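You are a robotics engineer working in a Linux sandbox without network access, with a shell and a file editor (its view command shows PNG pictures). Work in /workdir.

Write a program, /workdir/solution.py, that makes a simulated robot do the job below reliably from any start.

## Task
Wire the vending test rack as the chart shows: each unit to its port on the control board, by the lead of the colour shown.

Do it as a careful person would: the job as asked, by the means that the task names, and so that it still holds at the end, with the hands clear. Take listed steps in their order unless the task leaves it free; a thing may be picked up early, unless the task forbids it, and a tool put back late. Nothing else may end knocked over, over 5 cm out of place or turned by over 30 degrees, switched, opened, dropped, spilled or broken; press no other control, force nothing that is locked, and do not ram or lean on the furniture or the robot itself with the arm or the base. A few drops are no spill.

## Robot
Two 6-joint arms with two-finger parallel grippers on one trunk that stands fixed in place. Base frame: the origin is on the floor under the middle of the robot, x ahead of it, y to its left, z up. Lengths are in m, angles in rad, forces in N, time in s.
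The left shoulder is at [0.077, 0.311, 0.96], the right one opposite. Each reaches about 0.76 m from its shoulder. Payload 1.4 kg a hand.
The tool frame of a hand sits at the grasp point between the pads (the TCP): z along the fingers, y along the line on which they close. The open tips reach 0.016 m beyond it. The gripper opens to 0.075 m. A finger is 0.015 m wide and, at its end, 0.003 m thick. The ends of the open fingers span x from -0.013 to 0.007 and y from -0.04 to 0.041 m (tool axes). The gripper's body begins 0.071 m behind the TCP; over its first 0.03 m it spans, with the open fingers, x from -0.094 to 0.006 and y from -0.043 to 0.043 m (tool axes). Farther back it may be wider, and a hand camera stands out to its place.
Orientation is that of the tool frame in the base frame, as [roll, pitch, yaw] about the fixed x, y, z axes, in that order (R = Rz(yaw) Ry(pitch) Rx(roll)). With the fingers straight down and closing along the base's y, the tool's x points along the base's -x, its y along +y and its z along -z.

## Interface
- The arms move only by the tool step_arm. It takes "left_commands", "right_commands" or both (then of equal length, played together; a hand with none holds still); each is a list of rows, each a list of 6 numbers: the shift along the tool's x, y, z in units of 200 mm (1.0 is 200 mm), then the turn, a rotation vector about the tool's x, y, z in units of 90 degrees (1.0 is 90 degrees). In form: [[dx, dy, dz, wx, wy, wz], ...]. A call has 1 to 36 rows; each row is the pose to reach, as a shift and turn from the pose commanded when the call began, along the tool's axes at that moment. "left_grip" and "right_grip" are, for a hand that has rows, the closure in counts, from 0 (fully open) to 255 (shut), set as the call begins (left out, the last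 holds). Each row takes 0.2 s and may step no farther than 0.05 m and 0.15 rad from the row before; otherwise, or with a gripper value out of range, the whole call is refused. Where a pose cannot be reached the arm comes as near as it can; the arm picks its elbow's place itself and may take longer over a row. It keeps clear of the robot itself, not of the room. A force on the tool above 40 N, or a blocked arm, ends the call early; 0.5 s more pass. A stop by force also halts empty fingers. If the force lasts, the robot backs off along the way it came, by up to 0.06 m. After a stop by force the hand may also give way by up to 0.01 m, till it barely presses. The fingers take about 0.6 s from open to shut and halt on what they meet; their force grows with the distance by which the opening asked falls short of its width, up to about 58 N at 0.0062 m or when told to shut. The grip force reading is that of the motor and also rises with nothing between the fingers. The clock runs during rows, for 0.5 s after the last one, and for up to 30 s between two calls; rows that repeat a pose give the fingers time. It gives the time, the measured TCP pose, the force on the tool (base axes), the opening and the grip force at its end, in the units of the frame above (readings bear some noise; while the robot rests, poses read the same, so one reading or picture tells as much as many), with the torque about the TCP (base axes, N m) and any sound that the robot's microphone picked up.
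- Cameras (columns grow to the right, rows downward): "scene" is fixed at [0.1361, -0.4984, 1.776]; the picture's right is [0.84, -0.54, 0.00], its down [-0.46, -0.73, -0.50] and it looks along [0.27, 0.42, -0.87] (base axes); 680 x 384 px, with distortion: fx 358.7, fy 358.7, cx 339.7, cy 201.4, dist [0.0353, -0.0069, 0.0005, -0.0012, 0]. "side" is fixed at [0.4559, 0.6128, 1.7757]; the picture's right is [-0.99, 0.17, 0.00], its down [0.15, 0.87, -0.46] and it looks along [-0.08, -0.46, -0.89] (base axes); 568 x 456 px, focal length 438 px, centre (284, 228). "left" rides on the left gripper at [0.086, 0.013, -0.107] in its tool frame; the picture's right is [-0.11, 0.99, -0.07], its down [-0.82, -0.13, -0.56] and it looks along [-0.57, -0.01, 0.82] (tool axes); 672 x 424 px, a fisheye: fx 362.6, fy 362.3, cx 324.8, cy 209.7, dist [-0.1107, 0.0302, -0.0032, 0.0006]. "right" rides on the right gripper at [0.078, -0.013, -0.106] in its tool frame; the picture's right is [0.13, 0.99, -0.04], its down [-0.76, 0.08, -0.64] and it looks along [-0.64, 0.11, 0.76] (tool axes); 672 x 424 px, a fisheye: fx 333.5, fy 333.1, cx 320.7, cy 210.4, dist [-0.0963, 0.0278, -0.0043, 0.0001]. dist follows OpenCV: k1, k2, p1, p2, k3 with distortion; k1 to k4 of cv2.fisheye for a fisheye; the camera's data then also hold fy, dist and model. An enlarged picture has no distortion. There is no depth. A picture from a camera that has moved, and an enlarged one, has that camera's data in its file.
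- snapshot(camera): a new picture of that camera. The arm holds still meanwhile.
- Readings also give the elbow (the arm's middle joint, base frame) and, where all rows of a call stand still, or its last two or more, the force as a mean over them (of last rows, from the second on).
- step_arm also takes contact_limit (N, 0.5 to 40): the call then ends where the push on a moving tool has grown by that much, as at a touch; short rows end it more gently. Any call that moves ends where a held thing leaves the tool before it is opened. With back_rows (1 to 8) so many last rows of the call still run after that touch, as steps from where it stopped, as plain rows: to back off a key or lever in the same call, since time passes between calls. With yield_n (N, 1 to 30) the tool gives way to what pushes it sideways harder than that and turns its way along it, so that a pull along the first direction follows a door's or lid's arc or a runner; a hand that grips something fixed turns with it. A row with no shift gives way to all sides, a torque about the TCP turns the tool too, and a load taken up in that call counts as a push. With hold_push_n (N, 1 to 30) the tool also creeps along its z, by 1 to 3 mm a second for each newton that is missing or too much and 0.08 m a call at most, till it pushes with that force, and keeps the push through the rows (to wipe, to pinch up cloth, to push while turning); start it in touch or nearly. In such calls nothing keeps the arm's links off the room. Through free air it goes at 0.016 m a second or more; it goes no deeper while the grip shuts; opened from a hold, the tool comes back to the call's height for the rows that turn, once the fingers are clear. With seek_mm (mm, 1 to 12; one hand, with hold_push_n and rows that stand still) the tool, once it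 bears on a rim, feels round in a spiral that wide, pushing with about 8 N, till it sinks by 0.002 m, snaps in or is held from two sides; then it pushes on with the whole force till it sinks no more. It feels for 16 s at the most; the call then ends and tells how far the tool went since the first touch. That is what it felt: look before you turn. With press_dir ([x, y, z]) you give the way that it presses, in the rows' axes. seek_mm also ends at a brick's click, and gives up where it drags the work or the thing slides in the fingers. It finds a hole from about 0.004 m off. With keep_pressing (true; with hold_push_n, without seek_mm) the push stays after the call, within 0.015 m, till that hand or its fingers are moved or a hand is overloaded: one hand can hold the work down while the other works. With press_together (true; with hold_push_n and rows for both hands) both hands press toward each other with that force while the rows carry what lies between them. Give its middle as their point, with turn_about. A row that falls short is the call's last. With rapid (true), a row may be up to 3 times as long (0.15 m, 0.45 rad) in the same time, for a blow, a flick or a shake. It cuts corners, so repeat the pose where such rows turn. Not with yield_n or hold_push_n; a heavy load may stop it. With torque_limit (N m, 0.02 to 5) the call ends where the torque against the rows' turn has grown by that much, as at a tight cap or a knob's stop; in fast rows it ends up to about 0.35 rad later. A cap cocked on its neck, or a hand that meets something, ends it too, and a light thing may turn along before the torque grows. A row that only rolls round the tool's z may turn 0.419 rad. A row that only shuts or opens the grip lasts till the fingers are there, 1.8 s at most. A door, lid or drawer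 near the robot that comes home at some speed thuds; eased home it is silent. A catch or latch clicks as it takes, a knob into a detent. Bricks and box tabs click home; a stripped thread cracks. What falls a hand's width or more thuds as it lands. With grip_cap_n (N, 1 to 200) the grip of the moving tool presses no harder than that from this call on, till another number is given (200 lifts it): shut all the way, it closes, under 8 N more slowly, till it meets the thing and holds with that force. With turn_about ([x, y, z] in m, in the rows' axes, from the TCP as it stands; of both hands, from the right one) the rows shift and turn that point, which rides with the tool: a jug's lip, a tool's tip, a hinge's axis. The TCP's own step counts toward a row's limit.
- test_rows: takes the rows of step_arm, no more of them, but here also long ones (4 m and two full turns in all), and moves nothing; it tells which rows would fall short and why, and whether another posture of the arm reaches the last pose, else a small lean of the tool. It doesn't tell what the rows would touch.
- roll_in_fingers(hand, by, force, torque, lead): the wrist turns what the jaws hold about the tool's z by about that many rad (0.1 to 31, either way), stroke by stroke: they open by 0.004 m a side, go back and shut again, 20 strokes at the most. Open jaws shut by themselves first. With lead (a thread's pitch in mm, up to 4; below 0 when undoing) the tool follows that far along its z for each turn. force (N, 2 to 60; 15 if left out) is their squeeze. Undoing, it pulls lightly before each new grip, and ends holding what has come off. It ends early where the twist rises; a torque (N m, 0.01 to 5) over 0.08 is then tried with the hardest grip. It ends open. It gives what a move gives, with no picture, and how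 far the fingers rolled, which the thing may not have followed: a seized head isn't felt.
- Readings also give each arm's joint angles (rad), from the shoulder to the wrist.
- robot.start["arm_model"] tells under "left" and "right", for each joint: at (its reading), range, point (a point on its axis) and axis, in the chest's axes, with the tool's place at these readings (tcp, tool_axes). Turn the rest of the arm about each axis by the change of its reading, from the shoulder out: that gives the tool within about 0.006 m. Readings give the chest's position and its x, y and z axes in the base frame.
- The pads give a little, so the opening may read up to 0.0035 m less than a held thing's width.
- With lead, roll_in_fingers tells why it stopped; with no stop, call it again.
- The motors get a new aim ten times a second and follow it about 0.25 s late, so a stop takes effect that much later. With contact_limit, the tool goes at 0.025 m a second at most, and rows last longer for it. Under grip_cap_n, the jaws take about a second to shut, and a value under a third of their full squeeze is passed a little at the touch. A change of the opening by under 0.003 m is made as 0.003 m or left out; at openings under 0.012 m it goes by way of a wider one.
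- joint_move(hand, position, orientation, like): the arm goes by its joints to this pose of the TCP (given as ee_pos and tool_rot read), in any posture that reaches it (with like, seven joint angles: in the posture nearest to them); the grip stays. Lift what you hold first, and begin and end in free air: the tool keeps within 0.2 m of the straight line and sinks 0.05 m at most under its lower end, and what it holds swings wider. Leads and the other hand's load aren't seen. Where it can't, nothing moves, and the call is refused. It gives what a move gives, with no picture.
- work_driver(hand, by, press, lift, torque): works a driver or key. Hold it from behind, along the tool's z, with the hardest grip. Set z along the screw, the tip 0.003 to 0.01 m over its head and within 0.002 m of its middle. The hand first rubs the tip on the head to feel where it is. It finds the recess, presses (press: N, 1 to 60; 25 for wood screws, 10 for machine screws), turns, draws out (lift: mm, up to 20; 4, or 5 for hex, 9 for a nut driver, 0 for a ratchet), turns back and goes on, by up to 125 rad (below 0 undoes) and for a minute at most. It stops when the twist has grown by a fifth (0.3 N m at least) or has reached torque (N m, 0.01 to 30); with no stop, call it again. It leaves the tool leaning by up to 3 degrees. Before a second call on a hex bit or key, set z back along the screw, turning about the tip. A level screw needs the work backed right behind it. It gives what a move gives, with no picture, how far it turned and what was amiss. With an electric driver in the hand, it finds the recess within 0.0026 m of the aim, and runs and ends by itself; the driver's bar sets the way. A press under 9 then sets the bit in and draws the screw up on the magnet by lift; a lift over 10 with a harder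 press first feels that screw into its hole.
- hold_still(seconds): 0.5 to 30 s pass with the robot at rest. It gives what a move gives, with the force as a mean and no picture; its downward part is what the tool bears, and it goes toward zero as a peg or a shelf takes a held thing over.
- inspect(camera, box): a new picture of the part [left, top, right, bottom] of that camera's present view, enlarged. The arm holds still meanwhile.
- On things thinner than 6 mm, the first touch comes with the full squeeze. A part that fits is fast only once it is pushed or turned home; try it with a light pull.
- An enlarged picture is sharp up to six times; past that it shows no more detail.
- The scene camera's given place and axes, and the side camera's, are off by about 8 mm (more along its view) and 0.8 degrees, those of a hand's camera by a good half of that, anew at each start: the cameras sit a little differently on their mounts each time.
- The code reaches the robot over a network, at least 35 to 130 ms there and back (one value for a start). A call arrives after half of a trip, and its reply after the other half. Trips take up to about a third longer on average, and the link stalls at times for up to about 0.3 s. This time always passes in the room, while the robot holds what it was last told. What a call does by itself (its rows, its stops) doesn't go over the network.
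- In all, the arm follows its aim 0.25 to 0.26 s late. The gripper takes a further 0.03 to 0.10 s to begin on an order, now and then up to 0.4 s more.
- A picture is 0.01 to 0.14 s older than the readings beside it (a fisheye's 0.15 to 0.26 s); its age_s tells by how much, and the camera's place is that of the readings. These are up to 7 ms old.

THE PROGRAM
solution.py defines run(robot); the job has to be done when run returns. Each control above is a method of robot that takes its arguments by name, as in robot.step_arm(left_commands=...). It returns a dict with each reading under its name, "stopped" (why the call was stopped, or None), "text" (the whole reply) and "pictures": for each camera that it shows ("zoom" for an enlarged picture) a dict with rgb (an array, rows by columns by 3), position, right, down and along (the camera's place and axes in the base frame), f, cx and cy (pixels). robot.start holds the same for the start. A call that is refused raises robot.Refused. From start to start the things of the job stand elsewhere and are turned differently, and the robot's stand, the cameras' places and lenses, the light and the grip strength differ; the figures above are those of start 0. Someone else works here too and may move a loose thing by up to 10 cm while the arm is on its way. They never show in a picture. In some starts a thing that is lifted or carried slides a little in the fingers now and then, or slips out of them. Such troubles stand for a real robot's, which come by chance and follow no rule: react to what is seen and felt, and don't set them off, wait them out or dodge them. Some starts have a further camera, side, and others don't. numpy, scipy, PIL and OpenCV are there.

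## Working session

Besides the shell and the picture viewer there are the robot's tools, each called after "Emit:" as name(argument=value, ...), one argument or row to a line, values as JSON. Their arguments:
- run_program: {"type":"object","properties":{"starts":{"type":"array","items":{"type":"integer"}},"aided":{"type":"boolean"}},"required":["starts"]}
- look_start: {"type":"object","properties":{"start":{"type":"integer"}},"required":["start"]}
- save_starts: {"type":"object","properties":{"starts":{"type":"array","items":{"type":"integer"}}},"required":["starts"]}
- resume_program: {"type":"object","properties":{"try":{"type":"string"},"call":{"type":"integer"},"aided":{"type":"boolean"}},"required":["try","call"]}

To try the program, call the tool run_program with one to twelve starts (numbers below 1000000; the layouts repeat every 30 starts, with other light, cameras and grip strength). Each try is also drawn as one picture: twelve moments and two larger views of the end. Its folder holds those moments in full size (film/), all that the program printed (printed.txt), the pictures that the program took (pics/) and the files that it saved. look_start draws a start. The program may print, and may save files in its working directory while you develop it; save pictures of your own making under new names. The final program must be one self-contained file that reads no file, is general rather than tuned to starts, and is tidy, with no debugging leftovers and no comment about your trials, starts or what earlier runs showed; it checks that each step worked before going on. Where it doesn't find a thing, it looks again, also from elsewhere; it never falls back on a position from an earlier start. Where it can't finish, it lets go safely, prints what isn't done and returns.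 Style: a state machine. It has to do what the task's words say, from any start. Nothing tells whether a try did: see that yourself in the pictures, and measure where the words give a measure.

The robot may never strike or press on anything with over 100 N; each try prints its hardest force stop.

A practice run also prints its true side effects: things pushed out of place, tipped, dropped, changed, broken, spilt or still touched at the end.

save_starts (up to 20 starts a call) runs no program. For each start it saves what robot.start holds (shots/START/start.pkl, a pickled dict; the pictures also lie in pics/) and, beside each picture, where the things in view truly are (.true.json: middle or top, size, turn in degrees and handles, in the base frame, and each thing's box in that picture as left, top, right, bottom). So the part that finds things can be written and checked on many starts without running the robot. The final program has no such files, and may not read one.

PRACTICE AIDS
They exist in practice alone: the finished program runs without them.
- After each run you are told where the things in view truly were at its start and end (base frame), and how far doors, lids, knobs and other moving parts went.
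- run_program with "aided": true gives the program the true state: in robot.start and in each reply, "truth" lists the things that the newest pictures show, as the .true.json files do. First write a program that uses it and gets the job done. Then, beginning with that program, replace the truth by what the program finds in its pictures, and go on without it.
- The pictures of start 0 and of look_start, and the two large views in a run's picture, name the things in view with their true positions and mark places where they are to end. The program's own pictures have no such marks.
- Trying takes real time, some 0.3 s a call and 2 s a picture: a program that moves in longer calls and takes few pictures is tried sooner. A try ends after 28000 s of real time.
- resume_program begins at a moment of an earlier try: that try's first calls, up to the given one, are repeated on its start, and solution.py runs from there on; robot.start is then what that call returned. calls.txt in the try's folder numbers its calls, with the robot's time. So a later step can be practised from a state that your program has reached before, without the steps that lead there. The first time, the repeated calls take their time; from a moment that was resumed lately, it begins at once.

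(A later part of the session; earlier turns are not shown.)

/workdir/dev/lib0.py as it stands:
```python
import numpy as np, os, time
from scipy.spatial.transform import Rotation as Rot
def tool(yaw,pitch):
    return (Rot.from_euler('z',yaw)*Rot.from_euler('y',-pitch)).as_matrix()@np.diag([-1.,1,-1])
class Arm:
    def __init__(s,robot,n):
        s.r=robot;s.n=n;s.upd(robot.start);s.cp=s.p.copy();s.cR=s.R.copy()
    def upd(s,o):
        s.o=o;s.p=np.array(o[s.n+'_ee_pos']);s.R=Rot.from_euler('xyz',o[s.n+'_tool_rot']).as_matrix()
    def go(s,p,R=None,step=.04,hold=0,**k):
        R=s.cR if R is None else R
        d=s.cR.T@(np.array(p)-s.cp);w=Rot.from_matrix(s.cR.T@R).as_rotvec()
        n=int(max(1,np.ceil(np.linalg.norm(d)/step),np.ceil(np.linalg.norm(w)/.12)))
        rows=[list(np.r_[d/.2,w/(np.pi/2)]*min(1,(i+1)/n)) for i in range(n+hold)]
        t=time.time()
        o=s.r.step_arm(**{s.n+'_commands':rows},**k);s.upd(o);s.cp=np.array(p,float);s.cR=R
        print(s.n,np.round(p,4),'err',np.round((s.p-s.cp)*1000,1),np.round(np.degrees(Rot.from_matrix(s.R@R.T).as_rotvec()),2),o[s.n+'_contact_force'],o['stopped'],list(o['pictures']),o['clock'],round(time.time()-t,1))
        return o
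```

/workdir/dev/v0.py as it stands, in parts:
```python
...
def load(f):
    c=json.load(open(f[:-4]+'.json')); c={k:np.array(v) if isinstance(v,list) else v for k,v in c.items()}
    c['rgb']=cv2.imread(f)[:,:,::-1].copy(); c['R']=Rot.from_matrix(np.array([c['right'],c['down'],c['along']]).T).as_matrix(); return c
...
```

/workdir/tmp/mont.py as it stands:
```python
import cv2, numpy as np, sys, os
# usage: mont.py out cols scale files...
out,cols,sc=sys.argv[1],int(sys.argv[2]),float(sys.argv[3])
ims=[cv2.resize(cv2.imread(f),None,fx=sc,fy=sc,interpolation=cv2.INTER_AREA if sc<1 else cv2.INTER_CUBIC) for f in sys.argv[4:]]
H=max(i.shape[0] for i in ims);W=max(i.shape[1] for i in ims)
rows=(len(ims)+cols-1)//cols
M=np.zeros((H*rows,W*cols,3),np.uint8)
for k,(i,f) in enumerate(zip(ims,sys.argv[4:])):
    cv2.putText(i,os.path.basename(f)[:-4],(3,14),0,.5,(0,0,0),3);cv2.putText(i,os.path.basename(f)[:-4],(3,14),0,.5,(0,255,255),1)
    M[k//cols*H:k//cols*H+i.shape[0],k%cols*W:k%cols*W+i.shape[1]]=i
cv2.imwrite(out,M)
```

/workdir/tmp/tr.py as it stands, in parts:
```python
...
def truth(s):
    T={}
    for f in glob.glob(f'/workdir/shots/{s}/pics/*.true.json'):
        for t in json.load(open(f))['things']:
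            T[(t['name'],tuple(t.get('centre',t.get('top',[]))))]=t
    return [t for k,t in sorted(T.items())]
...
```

View /workdir/tmp/a.png

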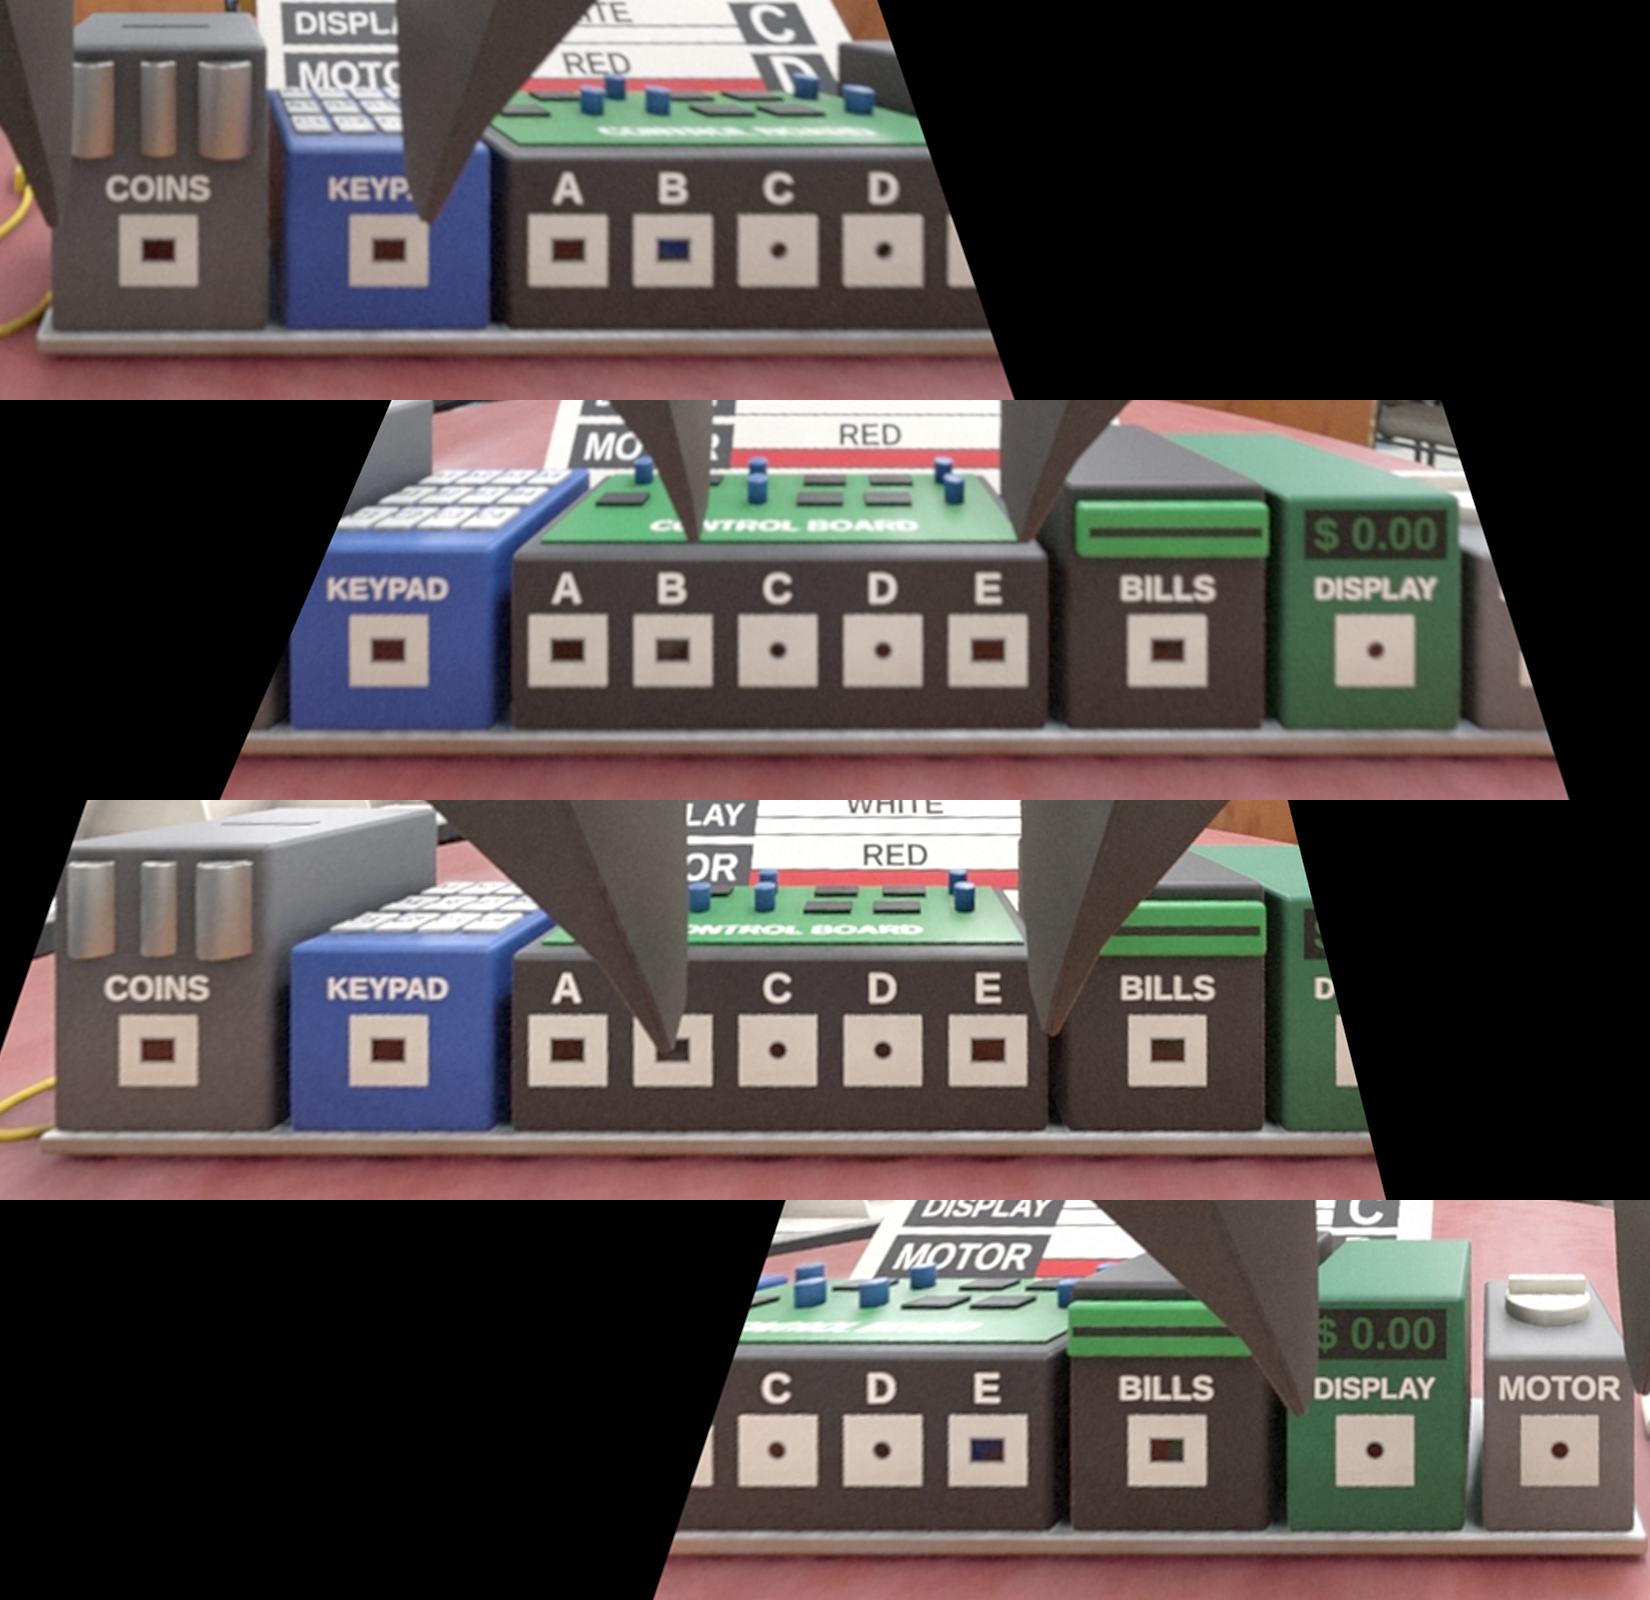

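```bash
cd /workdir; python3 - <<'E'
import pickle,numpy as np,sys
sys.path.insert(0,'tmp');from tr import truth
from scipy.spatial.transform import Rotation as Rot
np.set_printoptions(precision=3,suppress=True,linewidth=150)
for h in ('left','right'):
    A=[]
    for s in range(40):
        d=pickle.load(open(f'shots/{s}/start.pkl','rb'));c=d['pictures'][h];R=Rot.from_euler('xyz',d[h+'_tool_rot']).as_matrix()
        A.append(np.r_[R.T@(c['position']-d[h+'_ee_pos']),R.T@c['along'],R.T@c['right'],c['f'],c['rgb'].shape[:2],c.get('model')=='fisheye'])
    A=np.array(A);print(A.min(0),A.mean(0),A.max(0),sep='\n')
print({(t['name'],tuple(t['size'])) for s in range(40) for t in truth(s) if 'size' in t})
E
cat > solution.py <<'E'
import sys; sys.path.insert(0,'/workdir/dev')
from lib0 import *
def show(robot,col):
    o=robot.inspect(camera='side',box=[90,60,440,440]);
    o=robot.inspect(camera='scene',box=[230,60,560,300]);
    print([(t['centre'],t.get('yaw'),t.get('tilt')) for t in o['truth'] if col in t['name']])
def run(robot):
    a=Arm(robot,'left');b=Arm(robot,'right');D=np.radians
    a.go([.486,.439,.82],tool(D(33),D(38)),left_grip=110)
    a.go([.486,.439,.752],step=.02,hold=2)
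    o=a.go(a.cp,left_grip=255,hold=4);print(o['left_width'],o['left_grasp_force'])
    a.go([.486,.439,.79],step=.02);show(robot,'yellow')
    a.go([.39,.38,.79],tool(0,D(38)),step=.02)
    a.go([.40,.14,.80],step=.02);show(robot,'yellow')
    a.go([.40,.14,1.15],step=.02);show(robot,'yellow')
    a.go([.42,.14,.79],step=.02);show(robot,'yellow')
    b.go([.60,-.25,1.0],tool(D(-23),D(25)),right_grip=110)
    b.go([.69,-.203,.85],tool(D(-23),D(33)))
    b.go([.69,-.203,.752],step=.02,hold=2)
    o=b.go(b.cp,right_grip=255,hold=4);print(o['right_width'],o['right_grasp_force']);show(robot,'white')
    for k in range(1,7):
        b.go([.69-.02*k,-.203-.035*k,.752+.03*k],step=.02)
    show(robot,'white')
E
```

```text
[  0.077   0.002  -0.109  -0.667  -0.128   0.74   -0.208   0.978  -0.099 316.    424.    672.      1.   ]
[  0.083   0.009  -0.106  -0.611  -0.066   0.787  -0.116   0.991  -0.007 346.445 424.    672.      1.   ]
[  0.089   0.014  -0.103  -0.539   0.009   0.84   -0.011   1.      0.088 367.8   424.    672.      1.   ]
[  0.076  -0.016  -0.108  -0.675  -0.02    0.737  -0.019   0.984  -0.084 327.    424.    672.      1.   ]
[  0.082  -0.01   -0.105  -0.612   0.067   0.785   0.087   0.994  -0.017 347.062 424.    672.      1.   ]
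[  0.088  -0.003  -0.102  -0.539   0.135   0.841   0.178   1.      0.105 386.9   424.    672.      1.   ]
{('yellow plug', (0.018, 0.014, 0.049)), ('vending test rack', (0.63, 0.1, 0.125)), ('blue plug', (0.018, 0.014, 0.049)), ('white plug', (0.014, 0.014, 0.046)), ('red plug', (0.014, 0.014, 0.046)), ('green plug', (0.018, 0.014, 0.049))}
```

Emit:
run_program(
  starts=[0],
  aided=true,
)

```text
start 0: the program ran to its end; ended at 36 s after 30 calls; force stops 0; side effects: vr yellow lead b is still touched; picture: runs/006_start0/film.png
truly, at the start (base frame, m): yellow lead middle [0.387, 0.415, 0.741]; yellow plug middle [0.453, 0.5, 0.745], turned -57.0 degrees; yellow plug middle [0.491, 0.442, 0.745], turned -57.0 degrees; blue lead middle [0.314, 0.175, 0.741]; blue plug middle [0.396, 0.21, 0.745], turned -90.0 degrees; blue plug middle [0.395, 0.14, 0.745], turned -90.0 degrees; green lead middle [0.325, -0.036, 0.741]; green plug middle [0.404, 0.004, 0.745], turned -86.0 degrees; green plug middle [0.409, -0.066, 0.745], turned -86.0 degrees; white lead middle [0.61, -0.132, 0.74]; white plug middle [0.723, -0.141, 0.745], turned -113.0 degrees; white plug middle [0.696, -0.205, 0.745], turned -113.0 degrees; red lead middle [0.594, -0.445, 0.738]; red plug middle [0.688, -0.37, 0.745], turned -68.0 degrees; red plug middle [0.715, -0.435, 0.745], turned -68.0 degrees
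truly, at the end (base frame, m): yellow lead middle [0.3, 0.139, 0.75]; yellow plug middle [0.374, 0.189, 0.745], turned -84.0 degrees; yellow plug middle [0.417, 0.138, 0.777], turned -88.0 degrees; blue lead middle [0.315, 0.169, 0.741]; blue plug middle [0.396, 0.21, 0.745], turned -84.0 degrees; blue plug middle [0.395, 0.14, 0.745], turned -86.0 degrees; green lead middle [0.325, -0.036, 0.741]; green plug middle [0.404, 0.004, 0.745], turned -86.0 degrees; green plug middle [0.409, -0.066, 0.745], turned -86.0 degrees; white lead middle [0.61, -0.132, 0.74]; white plug middle [0.723, -0.141, 0.745], turned -113.0 degrees; white plug middle [0.696, -0.206, 0.745], turned -113.0 degrees; red lead middle [0.594, -0.445, 0.738]; red plug middle [0.688, -0.37, 0.745], turned -68.0 degrees; red plug middle [0.715, -0.435, 0.745], turned -68.0 degrees; vending test rack middle [0.5, 0.076, 0.801], turned -87.0 degrees
left [0.486 0.439 0.82 ] err [0.9 3.1 4.1] [ 0.35 -0.51 -0.01] [-3.0, 0.4, 2.4] None [] 2.2 1.6
left [0.486 0.439 0.752] err [3.  7.8 6.3] [ 1.04 -0.88  0.8 ] [0.6, 1.9, 1.1] None [] 3.9 1.8
left [0.486 0.439 0.752] err [4.2 4.4 6.5] [ 0.52 -1.08  0.19] [0.6, 0.3, 1.5] None [] 5.7 2.5
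0.0168 57.7
left [0.486 0.439 0.79 ] err [-4.   2.2 -4.3] [0.33 0.71 0.2 ] [-0.7, 0.6, -2.5] None [] 6.7 2.3
[([0.382, 0.415, 0.748], None, None), ([0.453, 0.5, 0.745], -57.0, 90), ([0.48, 0.441, 0.771], -54.0, 88)]
left [0.39 0.38 0.79] err [ 0.2  1.8 -2.4] [0.57 0.02 0.94] [2.5, 0.8, -2.9] None [] 8.6 4.8
left [0.4  0.14 0.8 ] err [-1.1 -0.1  0.4] [ 0.03  0.01 -0.13] [-4.8, 5.6, 1.0] None [] 11.7 7.8
[([0.288, 0.183, 0.753], None, None), ([0.367, 0.275, 0.745], -61.0, 90), ([0.398, 0.141, 0.787], -88.0, 89)]
left [0.4  0.14 1.15] err [-1.   1.1 -0.3] [ 0.07  0.13 -0.15] [-3.4, 2.8, -5.9] None [] 16.0 10.1
[([0.331, 0.144, 0.994], None, None), ([0.339, 0.177, 0.814], 74.0, 11), ([0.395, 0.139, 1.136], -88.0, 89)]
left [0.42 0.14 0.79] err [-0.5 -1.7  1.3] [-0.03 -0.1   0.07] [2.3, -0.2, 0.1] None [] 20.5 11.0
[([0.3, 0.139, 0.75], None, None), ([0.374, 0.189, 0.745], -84.0, 89), ([0.417, 0.138, 0.777], -88.0, 89)]
right [ 0.6  -0.25  1.  ] err [-41.  -24.6   0.1] [0.72 2.63 2.96] [-5.5, 0.5, -0.8] None [] 23.3 3.9
right [ 0.69  -0.203  0.85 ] err [-51.6 -21.9  -6.6] [0.66 3.37 2.71] [-12.1, -2.3, -1.7] None [] 24.9 2.0
right [ 0.69  -0.203  0.752] err [-43.6 -21.   38.1] [1.46 0.46 3.27] [6.8, 0.3, 12.1] None [] 26.8 3.0
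right [ 0.69  -0.203  0.752] err [-42.7 -21.   39.3] [ 1.52 -0.05  3.43] [3.0, -1.9, 12.9] None [] 28.8 2.7
0.0 39.6
[([0.61, -0.132, 0.74], None, None), ([0.723, -0.141, 0.745], -113.0, 90), ([0.696, -0.206, 0.745], -113.0, 90)]
right [ 0.67  -0.238  0.782] err [-30.5  -7.7  16.5] [ 2.78 -2.55  2.47] [7.9, 3.1, 4.1] None [] 30.1 1.7
right [ 0.65  -0.273  0.812] err [-45.1 -20.7  -2.9] [0.44 1.86 2.51] [8.0, 0.9, -0.9] None [] 31.2 1.5
right [ 0.63  -0.308  0.842] err [-42.9 -21.7  -5.4] [0.36 2.57 2.42] [8.5, 0.4, -0.6] None [] 32.4 1.5
right [ 0.61  -0.343  0.872] err [-40.7 -22.5  -4. ] [0.4  2.67 2.42] [3.1, -0.2, -0.8] None [] 33.6 1.8
right [ 0.59  -0.378  0.902] err [-39.8 -24.3  -5.7] [0.47 3.14 2.48] [4.0, -1.0, -1.1] None [] 34.7 1.5
right [ 0.57  -0.413  0.932] err [-38.  -25.5  -4.7] [0.47 3.14 2.48] [8.5, -0.8, -0.2] None [] 35.9 1.4
[([0.61, -0.132, 0.74], None, None), ([0.723, -0.141, 0.745], -113.0, 90), ([0.696, -0.206, 0.745], -113.0, 90)]
```

```bash
cd /workdir; F=($(ls runs/006_start0/pics/*zoom.png)); python3 tmp/mont.py tmp/a.png 3 .9 ${F[0]} ${F[2]} ${F[5]} ${F[6]} ${F[8]} ${F[9]}
```

```text
(no output)
```

View /workdir/tmp/a.png

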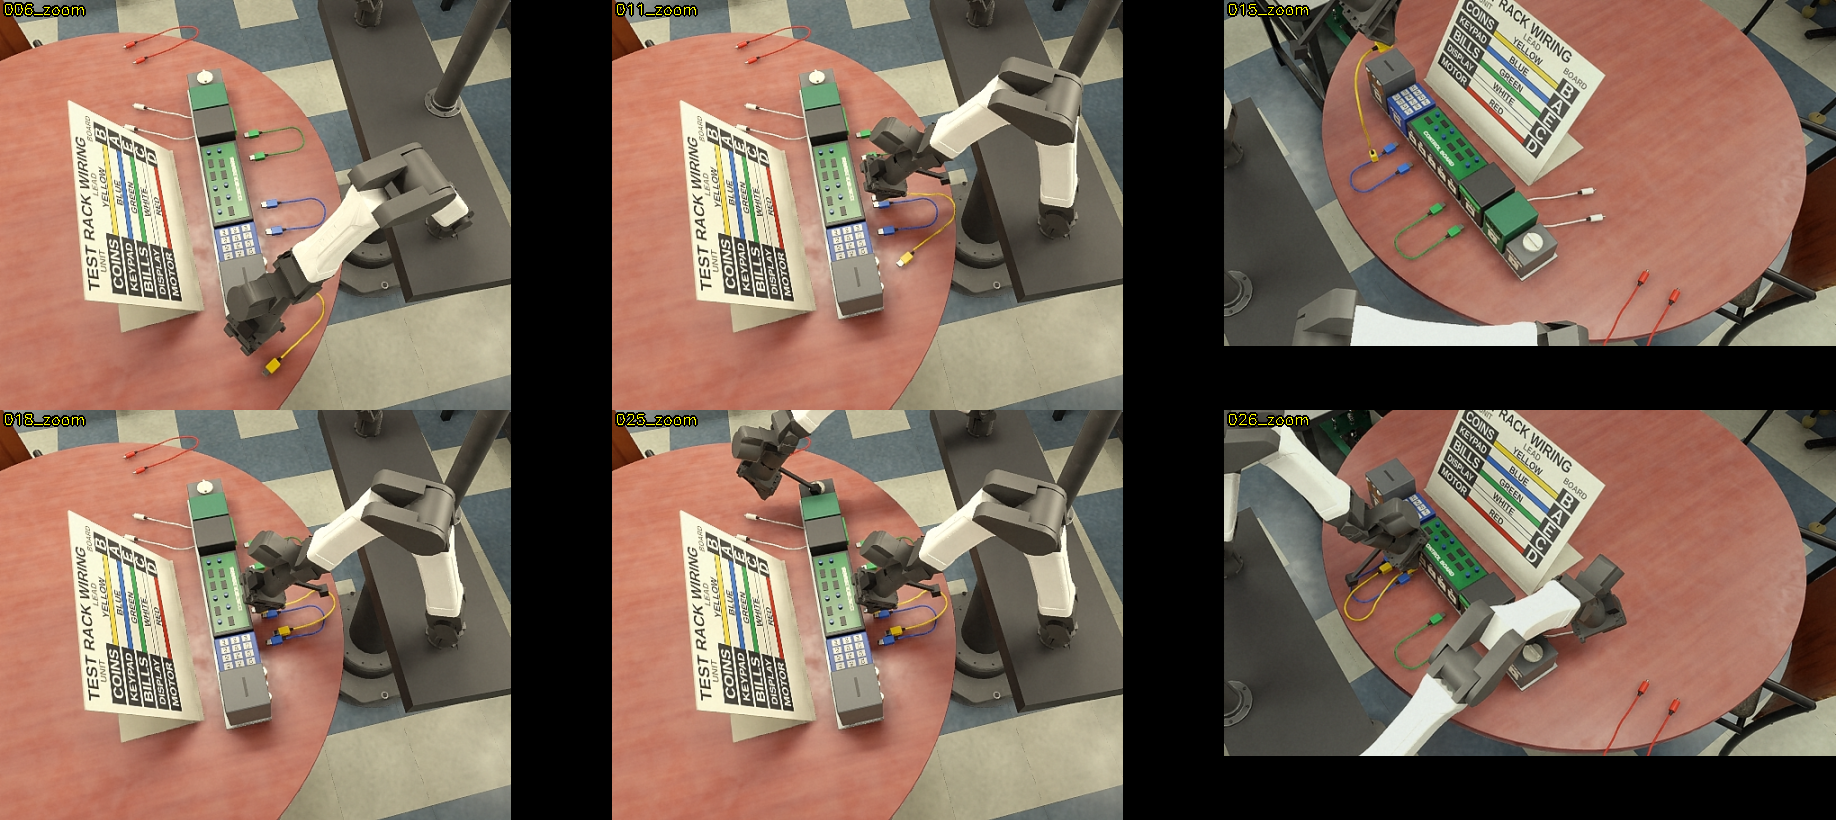

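```bash
cd /workdir; df -h . | tail -1
cat > dev/p1_geom.py <<'E'
"""Wires the vending test rack as its chart shows.

The hand cameras read the chart, locate the rack by its socket plates and fit a model to each plug, on the
table and in the fingers. A state machine then takes plug after plug to its socket and checks that it is home.
Poses are 4x4 matrices in the base frame; lengths are in m, angles in rad.
"""
import itertools

import cv2
import numpy as np
from scipy import ndimage
from scipy.optimize import least_squares, linear_sum_assignment
from scipy.spatial.transform import Rotation

DEG = np.pi / 180
UP = np.array([0.0, 0.0, 1.0])


# ---------------------------------------------------------------------------------------------- geometry

def pose(position=(0, 0, 0), rotation=None):
    T = np.eye(4)
    T[:3, 3] = position
    if rotation is not None:
        T[:3, :3] = rotation
    return T


def rot(vector):
    return Rotation.from_rotvec(vector).as_matrix()


def rotvec(matrix):
    return Rotation.from_matrix(matrix).as_rotvec()


def inv(T):
    return pose(-T[:3, :3].T @ T[:3, 3], T[:3, :3].T)


def apply(T, points):
    return np.asarray(points) @ T[:3, :3].T + T[:3, 3]


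def shifted(T, shift):
    return pose(T[:3, 3] + shift, T[:3, :3])


def nudged(T, step):
    """T shifted by step[:3] and turned by step[3:6], in its own axes."""
    return T @ pose(step[:3], rot(step[3:6]))


def difference(A, B):
    """The shift and the turn, in base axes, that lead from pose A to pose B."""
    return B[:3, 3] - A[:3, 3], rotvec(B[:3, :3] @ A[:3, :3].T)


def between(A, B, step, turn_step):
    """Evenly spaced poses from A (left out) to B."""
    shift, turn = difference(A, B)
    count = int(max(1, np.ceil(norm(shift) / step), np.ceil(norm(turn) / turn_step)))
    return [pose(A[:3, 3] + shift * k / count, rot(turn * k / count) @ A[:3, :3]) for k in range(1, count + 1)]


def norm(vectors):
    return np.linalg.norm(vectors, axis=-1)


def unit(vectors):
    return vectors / np.maximum(norm(vectors), 1e-12)[..., None]


def wrap(angle):
    return (angle + np.pi) % (2 * np.pi) - np.pi


def heading_of(T):
    return np.arctan2(T[1, 0], T[0, 0])


def level(position, heading):
    return pose(position, rot(UP * heading))


def ramp(values, low, high):
    return np.clip((values - low) / (high - low), 0, 1)


def tool_axes(heading, lean, side=0.0):
    """Fingers down with the camera behind them, leant forward, tipped sideways and turned to a heading."""
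    return rot(UP * heading) @ rot([side, 0, 0]) @ rot([0, -lean, 0]) @ np.diag([-1.0, 1.0, -1.0])


class View:
    """An undistorted picture and the pose of its camera (x right, y down, z along the view)."""

    def __init__(self, picture, camera):
        self.rgb = np.asarray(picture["rgb"], np.float32)
        self.f = float(picture["f"])
        self.centre = np.array([picture["cx"], picture["cy"]], float)
        self.camera = camera

    def project(self, points, frame=None):
        local = apply(inv(self.camera) if frame is None else inv(self.camera) @ frame, points)
        return local[..., :2] / np.maximum(local[..., 2:], 1e-4) * self.f + self.centre

    def rays(self, pixels):
        plane = (np.asarray(pixels) - self.centre) / self.f
        return np.concatenate([plane, np.ones_like(plane[..., :1])], -1) @ self.camera[:3, :3].T

    def at_height(self, pixels, height):
        rays = self.rays(pixels)
        return self.camera[:3, 3] + rays * ((height - self.camera[2, 3]) / np.minimum(rays[..., 2:], -1e-3))

    def holds(self, pixels, margin=2):
        size = np.array(self.rgb.shape[1::-1])
        return ((pixels >= margin) & (pixels <= size - 1 - margin)).all(-1)


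def sample(image, pixels):
    """Bilinear samples of an image at pixels of any leading shape."""
    flat = np.clip(pixels, -9, 9000).reshape(-1, 2).astype(np.float32)
    padded = np.concatenate([flat, np.zeros((-len(flat) % 512 or 512, 2), np.float32)]).reshape(-1, 512, 2)
    values = cv2.remap(image, padded, None, cv2.INTER_LINEAR, borderMode=cv2.BORDER_REPLICATE)
    return values.reshape((-1,) + image.shape[2:])[:len(flat)].reshape(pixels.shape[:-1] + image.shape[2:])


def find_steps(image, pixels, normals, reach, blur=1.0):
    """Where the image falls most steeply along each normal, within reach pixels: offsets and step heights."""
    pad = 3 * blur + 1
    offsets = np.arange(-reach - pad, reach + pad + 0.01, 0.5)
    profiles = sample(image, pixels[:, None] + offsets[:, None] * normals[:, None])
    fall = -ndimage.gaussian_filter1d(profiles, 2 * blur, axis=1, order=1, mode="nearest") * 5 * np.hypot(blur, 1)
    nearness = np.where(np.abs(offsets) <= reach, 1 - 0.3 * (offsets / reach) ** 2, 0)
    peak = np.clip(np.argmax(fall * nearness, 1), 1, len(offsets) - 2)
    before, at, after = (fall[np.arange(len(pixels)), peak + k] for k in (-1, 0, 1))
    curve = np.minimum(before - 2 * at + after, -1e-9)
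    is_peak = (at >= before) & (at >= after)
    return offsets[peak] + np.clip(0.25 * (before - after) / curve, -0.5, 0.5), at * is_peak


def robust_fit(residuals, priors, size, scale, rounds=6):
    """Gauss-Newton for a small step: residuals (in pixels) beyond scale fade out, priors always count."""
    step = np.zeros(size)
    base, held = residuals(step), priors(step)
    probes = np.eye(size) * 1e-5
    J = np.stack([residuals(probe) - base for probe in probes], 1) / 1e-5
    P = np.stack([priors(probe) - held for probe in probes], 1) / 1e-5
    for k in range(rounds):
        width = scale * max(1, 3 - k)
        weights = 1 / (1 + ((base + J @ step) / width) ** 2) ** 2 / scale ** 2
        step = -np.linalg.solve(J.T @ (J * weights[:, None]) + P.T @ P, J.T @ (weights * base) + P.T @ held)
    return step, base + J @ step


E
cat > dev/p2_rack.py <<'E'
# ---------------------------------------------------------------------------------------------- the rack
# Rack frame: origin in the middle of the front face at socket height, x into the rack, y to the left.

SOCKETS = {"COINS": 0.268, "KEYPAD": 0.178, "A": 0.108, "B": 0.067, "C": 0.026, "D": -0.015, "E": -0.056,
           "BILLS": -0.126, "DISPLAY": -0.207, "MOTOR": -0.279}
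ROUND_SOCKETS = ("C", "D", "DISPLAY", "MOTOR")
SOCKET_HEIGHT = 0.037
PLATE = np.array([0.0150, 0.0135])


def plate_edges():
    """Points on the rims of the socket plates, with the outward direction at each."""
    points, outward = [], []
    for y, axis, sign in itertools.product(SOCKETS.values(), (0, 1), (-1, 1)):
        for along in np.linspace(-0.8, 0.8, 9):
            place = np.roll([sign, along], axis) * PLATE
            points.append([0, y + place[0], place[1]])
            outward.append(np.r_[0, np.roll([sign, 0], axis)])
    return np.array(points), np.array(outward, float)


PLATE_POINTS, PLATE_OUTWARD = plate_edges()


def paleness(view):
    return view.rgb[..., :2].min(-1)


def refine_rack(view, rack, reach, tilt_spread=3 * DEG):
    """Fits the plates' rims to the picture from a near guess. Gives the rack's pose and the matched points."""
    pale = paleness(view)
    guess, swell, matched = rack, 0.0, np.zeros(len(PLATE_POINTS), bool)
    for span in (reach, reach / 2, reach / 4, 0, 0):
        pixels = view.project(PLATE_POINTS, rack)
        along = unit(view.project(PLATE_POINTS + 1e-3 * np.cross([1, 0, 0], PLATE_OUTWARD), rack) - pixels)
        outward = view.project(PLATE_POINTS + 1e-3 * PLATE_OUTWARD, rack) - pixels
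        outward -= along * (outward * along).sum(1, keepdims=True)
        seen = view.holds(pixels, 5)
        if seen.sum() < 20:
            return rack, np.zeros_like(matched)
        normals = unit(outward)
        span = max(2.5, span * 1e3 * np.median(norm(outward[seen])))
        offsets, heights = find_steps(pale, pixels, normals, span)
        found = pixels + offsets[:, None] * normals
        use = seen & (heights > np.maximum(10, 0.22 * sample(pale, found - 2 * normals)))
        if use.sum() < 20:
            return rack, np.zeros_like(matched)

        def residuals(step):
            moved = view.project(PLATE_POINTS[use], nudged(rack, step))
            return ((moved - found[use]) * normals[use]).sum(1) + swell + step[6]

        def priors(step):
            shift, turn = difference(guess, nudged(rack, step))
            return np.r_[shift / 0.03, turn / tilt_spread, (swell + step[6]) / 0.3]

        step, errors = robust_fit(residuals, priors, 7, max(0.4, span / 6))
        rack, swell = nudged(rack, step), swell + step[6]
        matched = use.copy()
        matched[use] = np.abs(errors) < 0.7
    return rack, matched


def rack_is_sure(matched):
    """Enough rim points on at least two plates agree with the pose."""
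    per_plate = matched.reshape(len(SOCKETS), -1).sum(1)
    return matched.sum() >= 45 and (per_plate >= 12).sum() >= 2


def track_rack(view, guess):
    """The rack's pose in a picture where it is known to about a centimetre, or None."""
    pale = cv2.GaussianBlur(paleness(view), (0, 0), 1.5)
    shifts = np.array([(0, y, z) for y in np.arange(-18, 19, 2) for z in np.arange(-20, 21, 2)]) * 1e-3
    inner, outer = (view.project(PLATE_POINTS + side * PLATE_OUTWARD + shifts[:, None], guess)
                    for side in (-0.0025, 0.0025))
    contrast = np.clip(np.log((sample(pale, inner) + 8) / (sample(pale, outer) + 8)), -0.5, 0.5)
    best = shifts[np.argmax((contrast * view.holds(outer)).sum(1))]
    rack, matched = max((refine_rack(view, guess @ pose(shift), 0.004) for shift in (best, np.zeros(3))),
                        key=lambda fit: fit[1].sum())
    return rack if rack_is_sure(matched) else None


def plate_centres(view):
    """Pixels of the holes in pale quadrangles."""
    pale = cv2.GaussianBlur(paleness(view), (0, 0), 0.7)
    centres = []
    for threshold in range(45, 210, 15):
        contours, tree = cv2.findContours((pale > threshold).astype(np.uint8), cv2.RETR_CCOMP, cv2.CHAIN_APPROX_NONE)
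        for index, hole in enumerate(contours):
            if tree[0, index, 3] < 0:
                continue
            rim = contours[tree[0, index, 3]]
            area = cv2.contourArea(rim)
            if not (150 < area < 20000 and 0.015 < cv2.contourArea(hole) / area < 0.3):
                continue
            centre = hole[:, 0].mean(0)
            quadrangle = cv2.approxPolyDP(rim, 0.12 * np.sqrt(area), True)[:, 0]
            if (len(quadrangle) == 4 and norm(quadrangle.mean(0) - centre) < 0.1 * np.sqrt(area)
                    and all(norm(centre - other) > 5 for other in centres)):
                centres.append(centre)
    return np.array(centres).reshape(-1, 2)


def find_rack(view):
    """The rack's pose from a picture that shows five or more of its plates from above, or None."""
    centres = plate_centres(view)
    centres = centres[unit(view.rays(centres))[:, 2] < -0.15]
    if len(centres) < 5:
        return None
    eye = view.camera[:3, 3]
    spots = view.at_height(centres, eye[2] - 1) - eye
    spots = spots[np.argsort(-spots[:, 1])]
    places = np.array(list(SOCKETS.values()))
    guesses = []
    for (i, j), (a, b) in itertools.product(itertools.combinations(range(len(spots)), 2),
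                                            itertools.combinations(places, 2)):
        leftward = (spots[i] - spots[j]) / (a - b)
        drop = 1 / norm(leftward)
        if j - i >= 3 and 0.04 < drop < 0.5:
            origin = spots[i] - a * leftward
            misses = norm(origin + places[:, None, None] * leftward - spots).min(1) * drop
            score = np.maximum(0, 1 - (misses / 0.008) ** 2).sum()
            guesses.append((score, level(eye + origin * drop, np.arctan2(-leftward[0], leftward[1]))))
    guesses.sort(key=lambda guess: -guess[0])
    fits = [refine_rack(view, guess, 0.006, 6 * DEG) for _, guess in guesses[:10]]
    rack, matched = max(fits, key=lambda fit: fit[1].sum(), default=(None, np.zeros(1)))
    return rack if matched.sum() >= 140 else None


E
cat > dev/p4_arm.py <<'E'
# ---------------------------------------------------------------------------------------------- the arms

OPEN = 0.075


class Chain:
    """Forward and inverse kinematics of one arm, for many poses at once."""

    def __init__(self, model, chest):
        self.used = [k for k, axis in enumerate(model["axis"]) if norm(np.array(axis)) > 0.5]
        self.rest = np.array(model["at"])[self.used]
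        self.low, self.high = np.array(model["range"])[self.used].T
        self.points = apply(chest, np.array(model["point"])[self.used])
        self.axes = unit(np.array(model["axis"])[self.used]) @ chest[:3, :3].T
        self.tool = chest @ pose(model["tcp"], Rotation.from_matrix(np.array(model["tool_axes"]).T).as_matrix())

    def forward(self, angles):
        """Tool poses, joint places and joint axes for rows of joint angles."""
        R, shift = np.tile(np.eye(3), (len(angles), 1, 1)), np.zeros((len(angles), 3))
        places, axes = [], []
        for point, axis, turn in zip(self.points, self.axes, (angles - self.rest).T):
            places.append(R @ point + shift)
            axes.append(R @ axis)
            K = np.cross(np.eye(3), axis)
            R = R @ (np.eye(3) + np.sin(turn)[:, None, None] * K + (1 - np.cos(turn))[:, None, None] * (K @ K))
            shift = places[-1] - R @ point
        tools = np.tile(np.eye(4), (len(angles), 1, 1))
        tools[:, :3, :3], tools[:, :3, 3] = R, shift
        return tools @ self.tool, np.stack(places, 1), np.stack(axes, 1)

    def solve(self, targets, margin=0.04):
        """Joint angles for tool poses, and whether each is reached with the elbow bent and off the limits."""
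        targets = np.array(targets).reshape(-1, 4, 4)
        upper_arm, forearm = unit(np.diff(self.points[1:4], axis=0))
        low, high = self.low + margin, self.high - margin
        high[2] = min(high[2], self.rest[2] + np.pi - np.arccos(upper_arm @ forearm) - 0.3)
        low[2] = max(low[2], self.rest[2] - np.arccos(upper_arm @ forearm) + 0.1 + 3 * margin)
        angles = np.tile(self.rest, (len(targets), 1))
        for _ in range(40):
            tools, places, axes = self.forward(angles)
            shift = targets[:, :3, 3] - tools[:, :3, 3]
            turn = rotvec(targets[:, :3, :3] @ tools[:, :3, :3].transpose(0, 2, 1))
            error = np.concatenate([shift, 0.25 * turn], 1)
            if norm(error).max() < 2e-5:
                break
            Jt = np.concatenate([np.cross(axes, tools[:, None, :3, 3] - places), 0.25 * axes], 2)
            damping = (1e-5 + 0.02 * norm(error))[:, None, None] * np.eye(6)
            step = np.linalg.solve(Jt @ Jt.transpose(0, 2, 1) + damping, Jt @ error[..., None])[..., 0]
            angles = np.clip(angles + step * np.minimum(1, 0.5 / (norm(step) + 1e-9))[:, None], low, high)
        return angles, norm(error) < 1e-3


def picture_pose(picture):
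    axes = np.array([picture["right"], picture["down"], picture["along"]], float).T
    return pose(picture["position"], Rotation.from_matrix(axes).as_matrix())


class Arm:
    """One arm with its camera.

    Its motors' readings are off from the hand's true pose by a shift and a turn, which every sight of the rack
    renews. All poses that go in and out are true ones.
    """

    def __init__(self, robot, name):
        self.robot, self.name = robot, name
        self.side = 1 if name == "left" else -1
        start = robot.start
        self.chain = Chain(start["arm_model"][name], pose(start["chest position"], np.array(start["chest axes"]).T))
        self.read(start)
        self.command = self.reading.copy()
        self.shift_error, self.turn_error = np.zeros(3), np.eye(3)
        self.lens = {key: value for key, value in start["pictures"][name].items() if key != "rgb"}
        self.given_mount = inv(self.reading) @ picture_pose(self.lens)
        self.mount = self.given_mount.copy()

    def read(self, reply):
        angles = reply[self.name + "_tool_rot"]
        self.reading = pose(reply[self.name + "_ee_pos"], Rotation.from_euler("xyz", angles).as_matrix())
        self.force = np.array(reply[self.name + "_contact_force"])
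        self.width = reply[self.name + "_width"]
        self.text = reply["text"]

    def as_true(self, T):
        return pose(T[:3, 3] + self.shift_error, T[:3, :3] @ self.turn_error)

    def as_read(self, T):
        return pose(T[:3, 3] - self.shift_error, T[:3, :3] @ self.turn_error.T)

    @property
    def tool(self):
        return self.as_true(self.reading)

    @property
    def aim(self):
        return self.as_true(self.command)

    def correct(self, tool):
        """Takes note that the hand truly is at this pose."""
        self.shift_error = tool[:3, 3] - self.reading[:3, 3]
        self.turn_error = self.reading[:3, :3].T @ tool[:3, :3]

    def reaches(self, poses, margin=0.04):
        return self.chain.solve([self.as_read(T) for T in poses], margin)[1]

    def play(self, poses, width=None, **options):
        """Runs through poses, a row for each. Gives why the robot stopped early, or None."""
        if width is not None:
            options[self.name + "_grip"] = int(round(255 * (1 - width / OPEN)))
        for first in range(0, len(poses), 36):
            targets = [self.as_read(T) for T in poses[first:first + 36]]
            steps = [inv(self.command) @ T for T in targets]
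            rows = [[*map(float, T[:3, 3] / 0.2), *map(float, rotvec(T[:3, :3]) / (np.pi / 2))] for T in steps]
            reply = self.robot.step_arm(**{self.name + "_commands": rows}, **options)
            self.read(reply)
            self.command = targets[-1]
            if reply["stopped"]:
                self.command = self.reading.copy()
                return reply["stopped"]
        return None

    def move(self, *waypoints, step=0.04, rest=0, **options):
        """Goes along straight lines through the waypoints and stands for rest rows."""
        poses = [self.aim]
        for waypoint in waypoints:
            poses += between(poses[-1], waypoint, step, 0.13)
        return self.play(poses[1:] + poses[-1:] * rest, **options)

    def look(self, target, half_width):
        """A picture round a point; half_width is the tangent of half the angle that it spans."""
        local = apply(inv(self.tool @ self.mount), target)
        middle = np.clip(local[:2] / max(local[2], 1e-3), [-1.2, -1.0], [1.2, 1.0])
        ends = np.array([[middle - [half_width, 0], middle + [half_width, 0]]])
        lens = self.lens
        K = np.array([[lens["f"], 0, lens["cx"]], [0, lens.get("fy", lens["f"]), lens["cy"]], [0, 0, 1]])
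        (left, row_a), (right, row_b) = cv2.fisheye.distortPoints(ends, K, np.array(lens["dist"], float))[0]
        row = int(np.clip((row_a + row_b) / 2, 8, 415))
        left = int(np.clip(left, 0, 640))
        box = [left, row - 8, int(np.clip(right, left + 24, 672)), row + 8]
        picture = self.robot.inspect(camera=self.name, box=box)["pictures"]["zoom"]
        self.reading = picture_pose(picture) @ inv(self.given_mount)
        return View(picture, self.tool @ self.mount)


E
cat > dev/build.sh <<'E'
cd /workdir/dev; cat p[0-9]_*.py > core.py
E
sh dev/build.sh
cat > dev/harness.py <<'E'
import sys,pickle,time,os,json,numpy as np,cv2
sys.path.insert(0,'/workdir/dev')
import core
np.set_printoptions(precision=4,suppress=True,linewidth=170)
class Proxy:
    def __init__(s,robot,n=0):
        s.r=robot;s.start=robot.start;s.Refused=robot.Refused;s.n=n;s.truth=robot.start.get('truth');s.log=open('log.pkl','wb');s.last=None
    def __getattr__(s,name):
        def f(**k):
            t=time.time();o=getattr(s.r,name)(**k);s.n+=1;s.last=o
            if o.get('truth'): s.truth=o['truth']
            pickle.dump((s.n,name,k,{a:b for a,b in o.items() if a!='pictures'},time.time()-t),s.log);s.log.flush()
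            return o
        return f
_look=core.Arm.look
def look(self,*a,**k):
    v=_look(self,*a,**k);os.makedirs('v',exist_ok=True)
    fr=sys._getframe(1);tag=fr.f_code.co_name
    v.tag=f'{self.robot.n:04d}_{self.name[0]}_{tag}'
    pickle.dump(dict(png=cv2.imencode('.png',v.rgb.astype(np.uint8))[1],f=v.f,c=v.centre,camera=v.camera,tool=self.tool,reading=self.reading,mount=self.mount,width=self.width,truth=self.robot.last.get('truth')),open(f'v/{v.tag}.pkl','wb'))
    return v
core.Arm.look=look
def loadview(f):
    d=pickle.load(open(f,'rb'));v=core.View(dict(rgb=cv2.imdecode(d['png'],1),f=d['f'],cx=d['c'][0],cy=d['c'][1]),d['camera']);v.d=d;v.tag=f;return v
def loadlog(run):
    L=[];f=open(run+'/log.pkl','rb')
    while 1:
        try:L.append(pickle.load(f))
        except Exception: return L
def montage(ims,cols,out,sc=1,labels=None):
    ims=[cv2.resize(np.clip(i,0,255).astype(np.uint8),None,fx=sc,fy=sc,interpolation=cv2.INTER_AREA if sc<1 else cv2.INTER_CUBIC) for i in ims]
    H=max(i.shape[0] for i in ims);W=max(i.shape[1] for i in ims);M=np.zeros((H*((len(ims)+cols-1)//cols),W*cols,3),np.uint8)
    for k,i in enumerate(ims):
        if i.ndim==2:i=np.dstack([i]*3)
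        if labels:
            cv2.putText(i,str(labels[k]),(3,14),0,.5,(0,0,0),3);cv2.putText(i,str(labels[k]),(3,14),0,.5,(0,255,255),1)
        M[k//cols*H:k//cols*H+i.shape[0],k%cols*W:k%cols*W+i.shape[1]]=i
    cv2.imwrite(out,M[:,:,::-1])
def show(T): return f"{np.round(T[:3,3]*1000,1)} rpy{np.round(np.degrees(core.Rotation.from_matrix(T[:3,:3]).as_euler('xyz')),1)}"
E
cat > solution.py <<'E'
import sys; sys.path.insert(0,'/workdir/dev')
from harness import *
from core import *
def run(robot):
    sys.stdout=open('out.txt','w',1)
    robot=Proxy(robot)
    arms=[Arm(robot,n) for n in ('left','right')]
    for a in arms: a.move(pose([.28,a.side*.45,1.0],tool_axes(0,20*DEG)))
    for a in arms:
        s=a.side
        a.move(pose([.40,s*.08,.93],tool_axes(0,28*DEG)),rest=1)
        v=a.look([.42,s*.08,.74],1.0); r=find_rack(v); print(a.name,None if r is None else show(r))
        v=a.look(apply(a.tool,[0,0,.016]),.4)
        a.move(pose([.42,s*.08,1.0],tool_axes(0,55*DEG)),rest=1)
        v=a.look([.68,s*.08,.86],.8)
        for az in (-12,25):
            az=az*s*DEG;d=np.array([np.cos(az),np.sin(az),0]);b=np.array([.06,.3*s,0])
            a.move(pose(b+.5*d+UP*.98,tool_axes(az,28*DEG)),rest=1)
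            v=a.look(b+.58*d+UP*.74,.8)
        a.move(pose([.28,a.side*.45,1.0],tool_axes(0,20*DEG)))
E
```

```text
/dev/vda        252G  1.7G   80G   2% /
```

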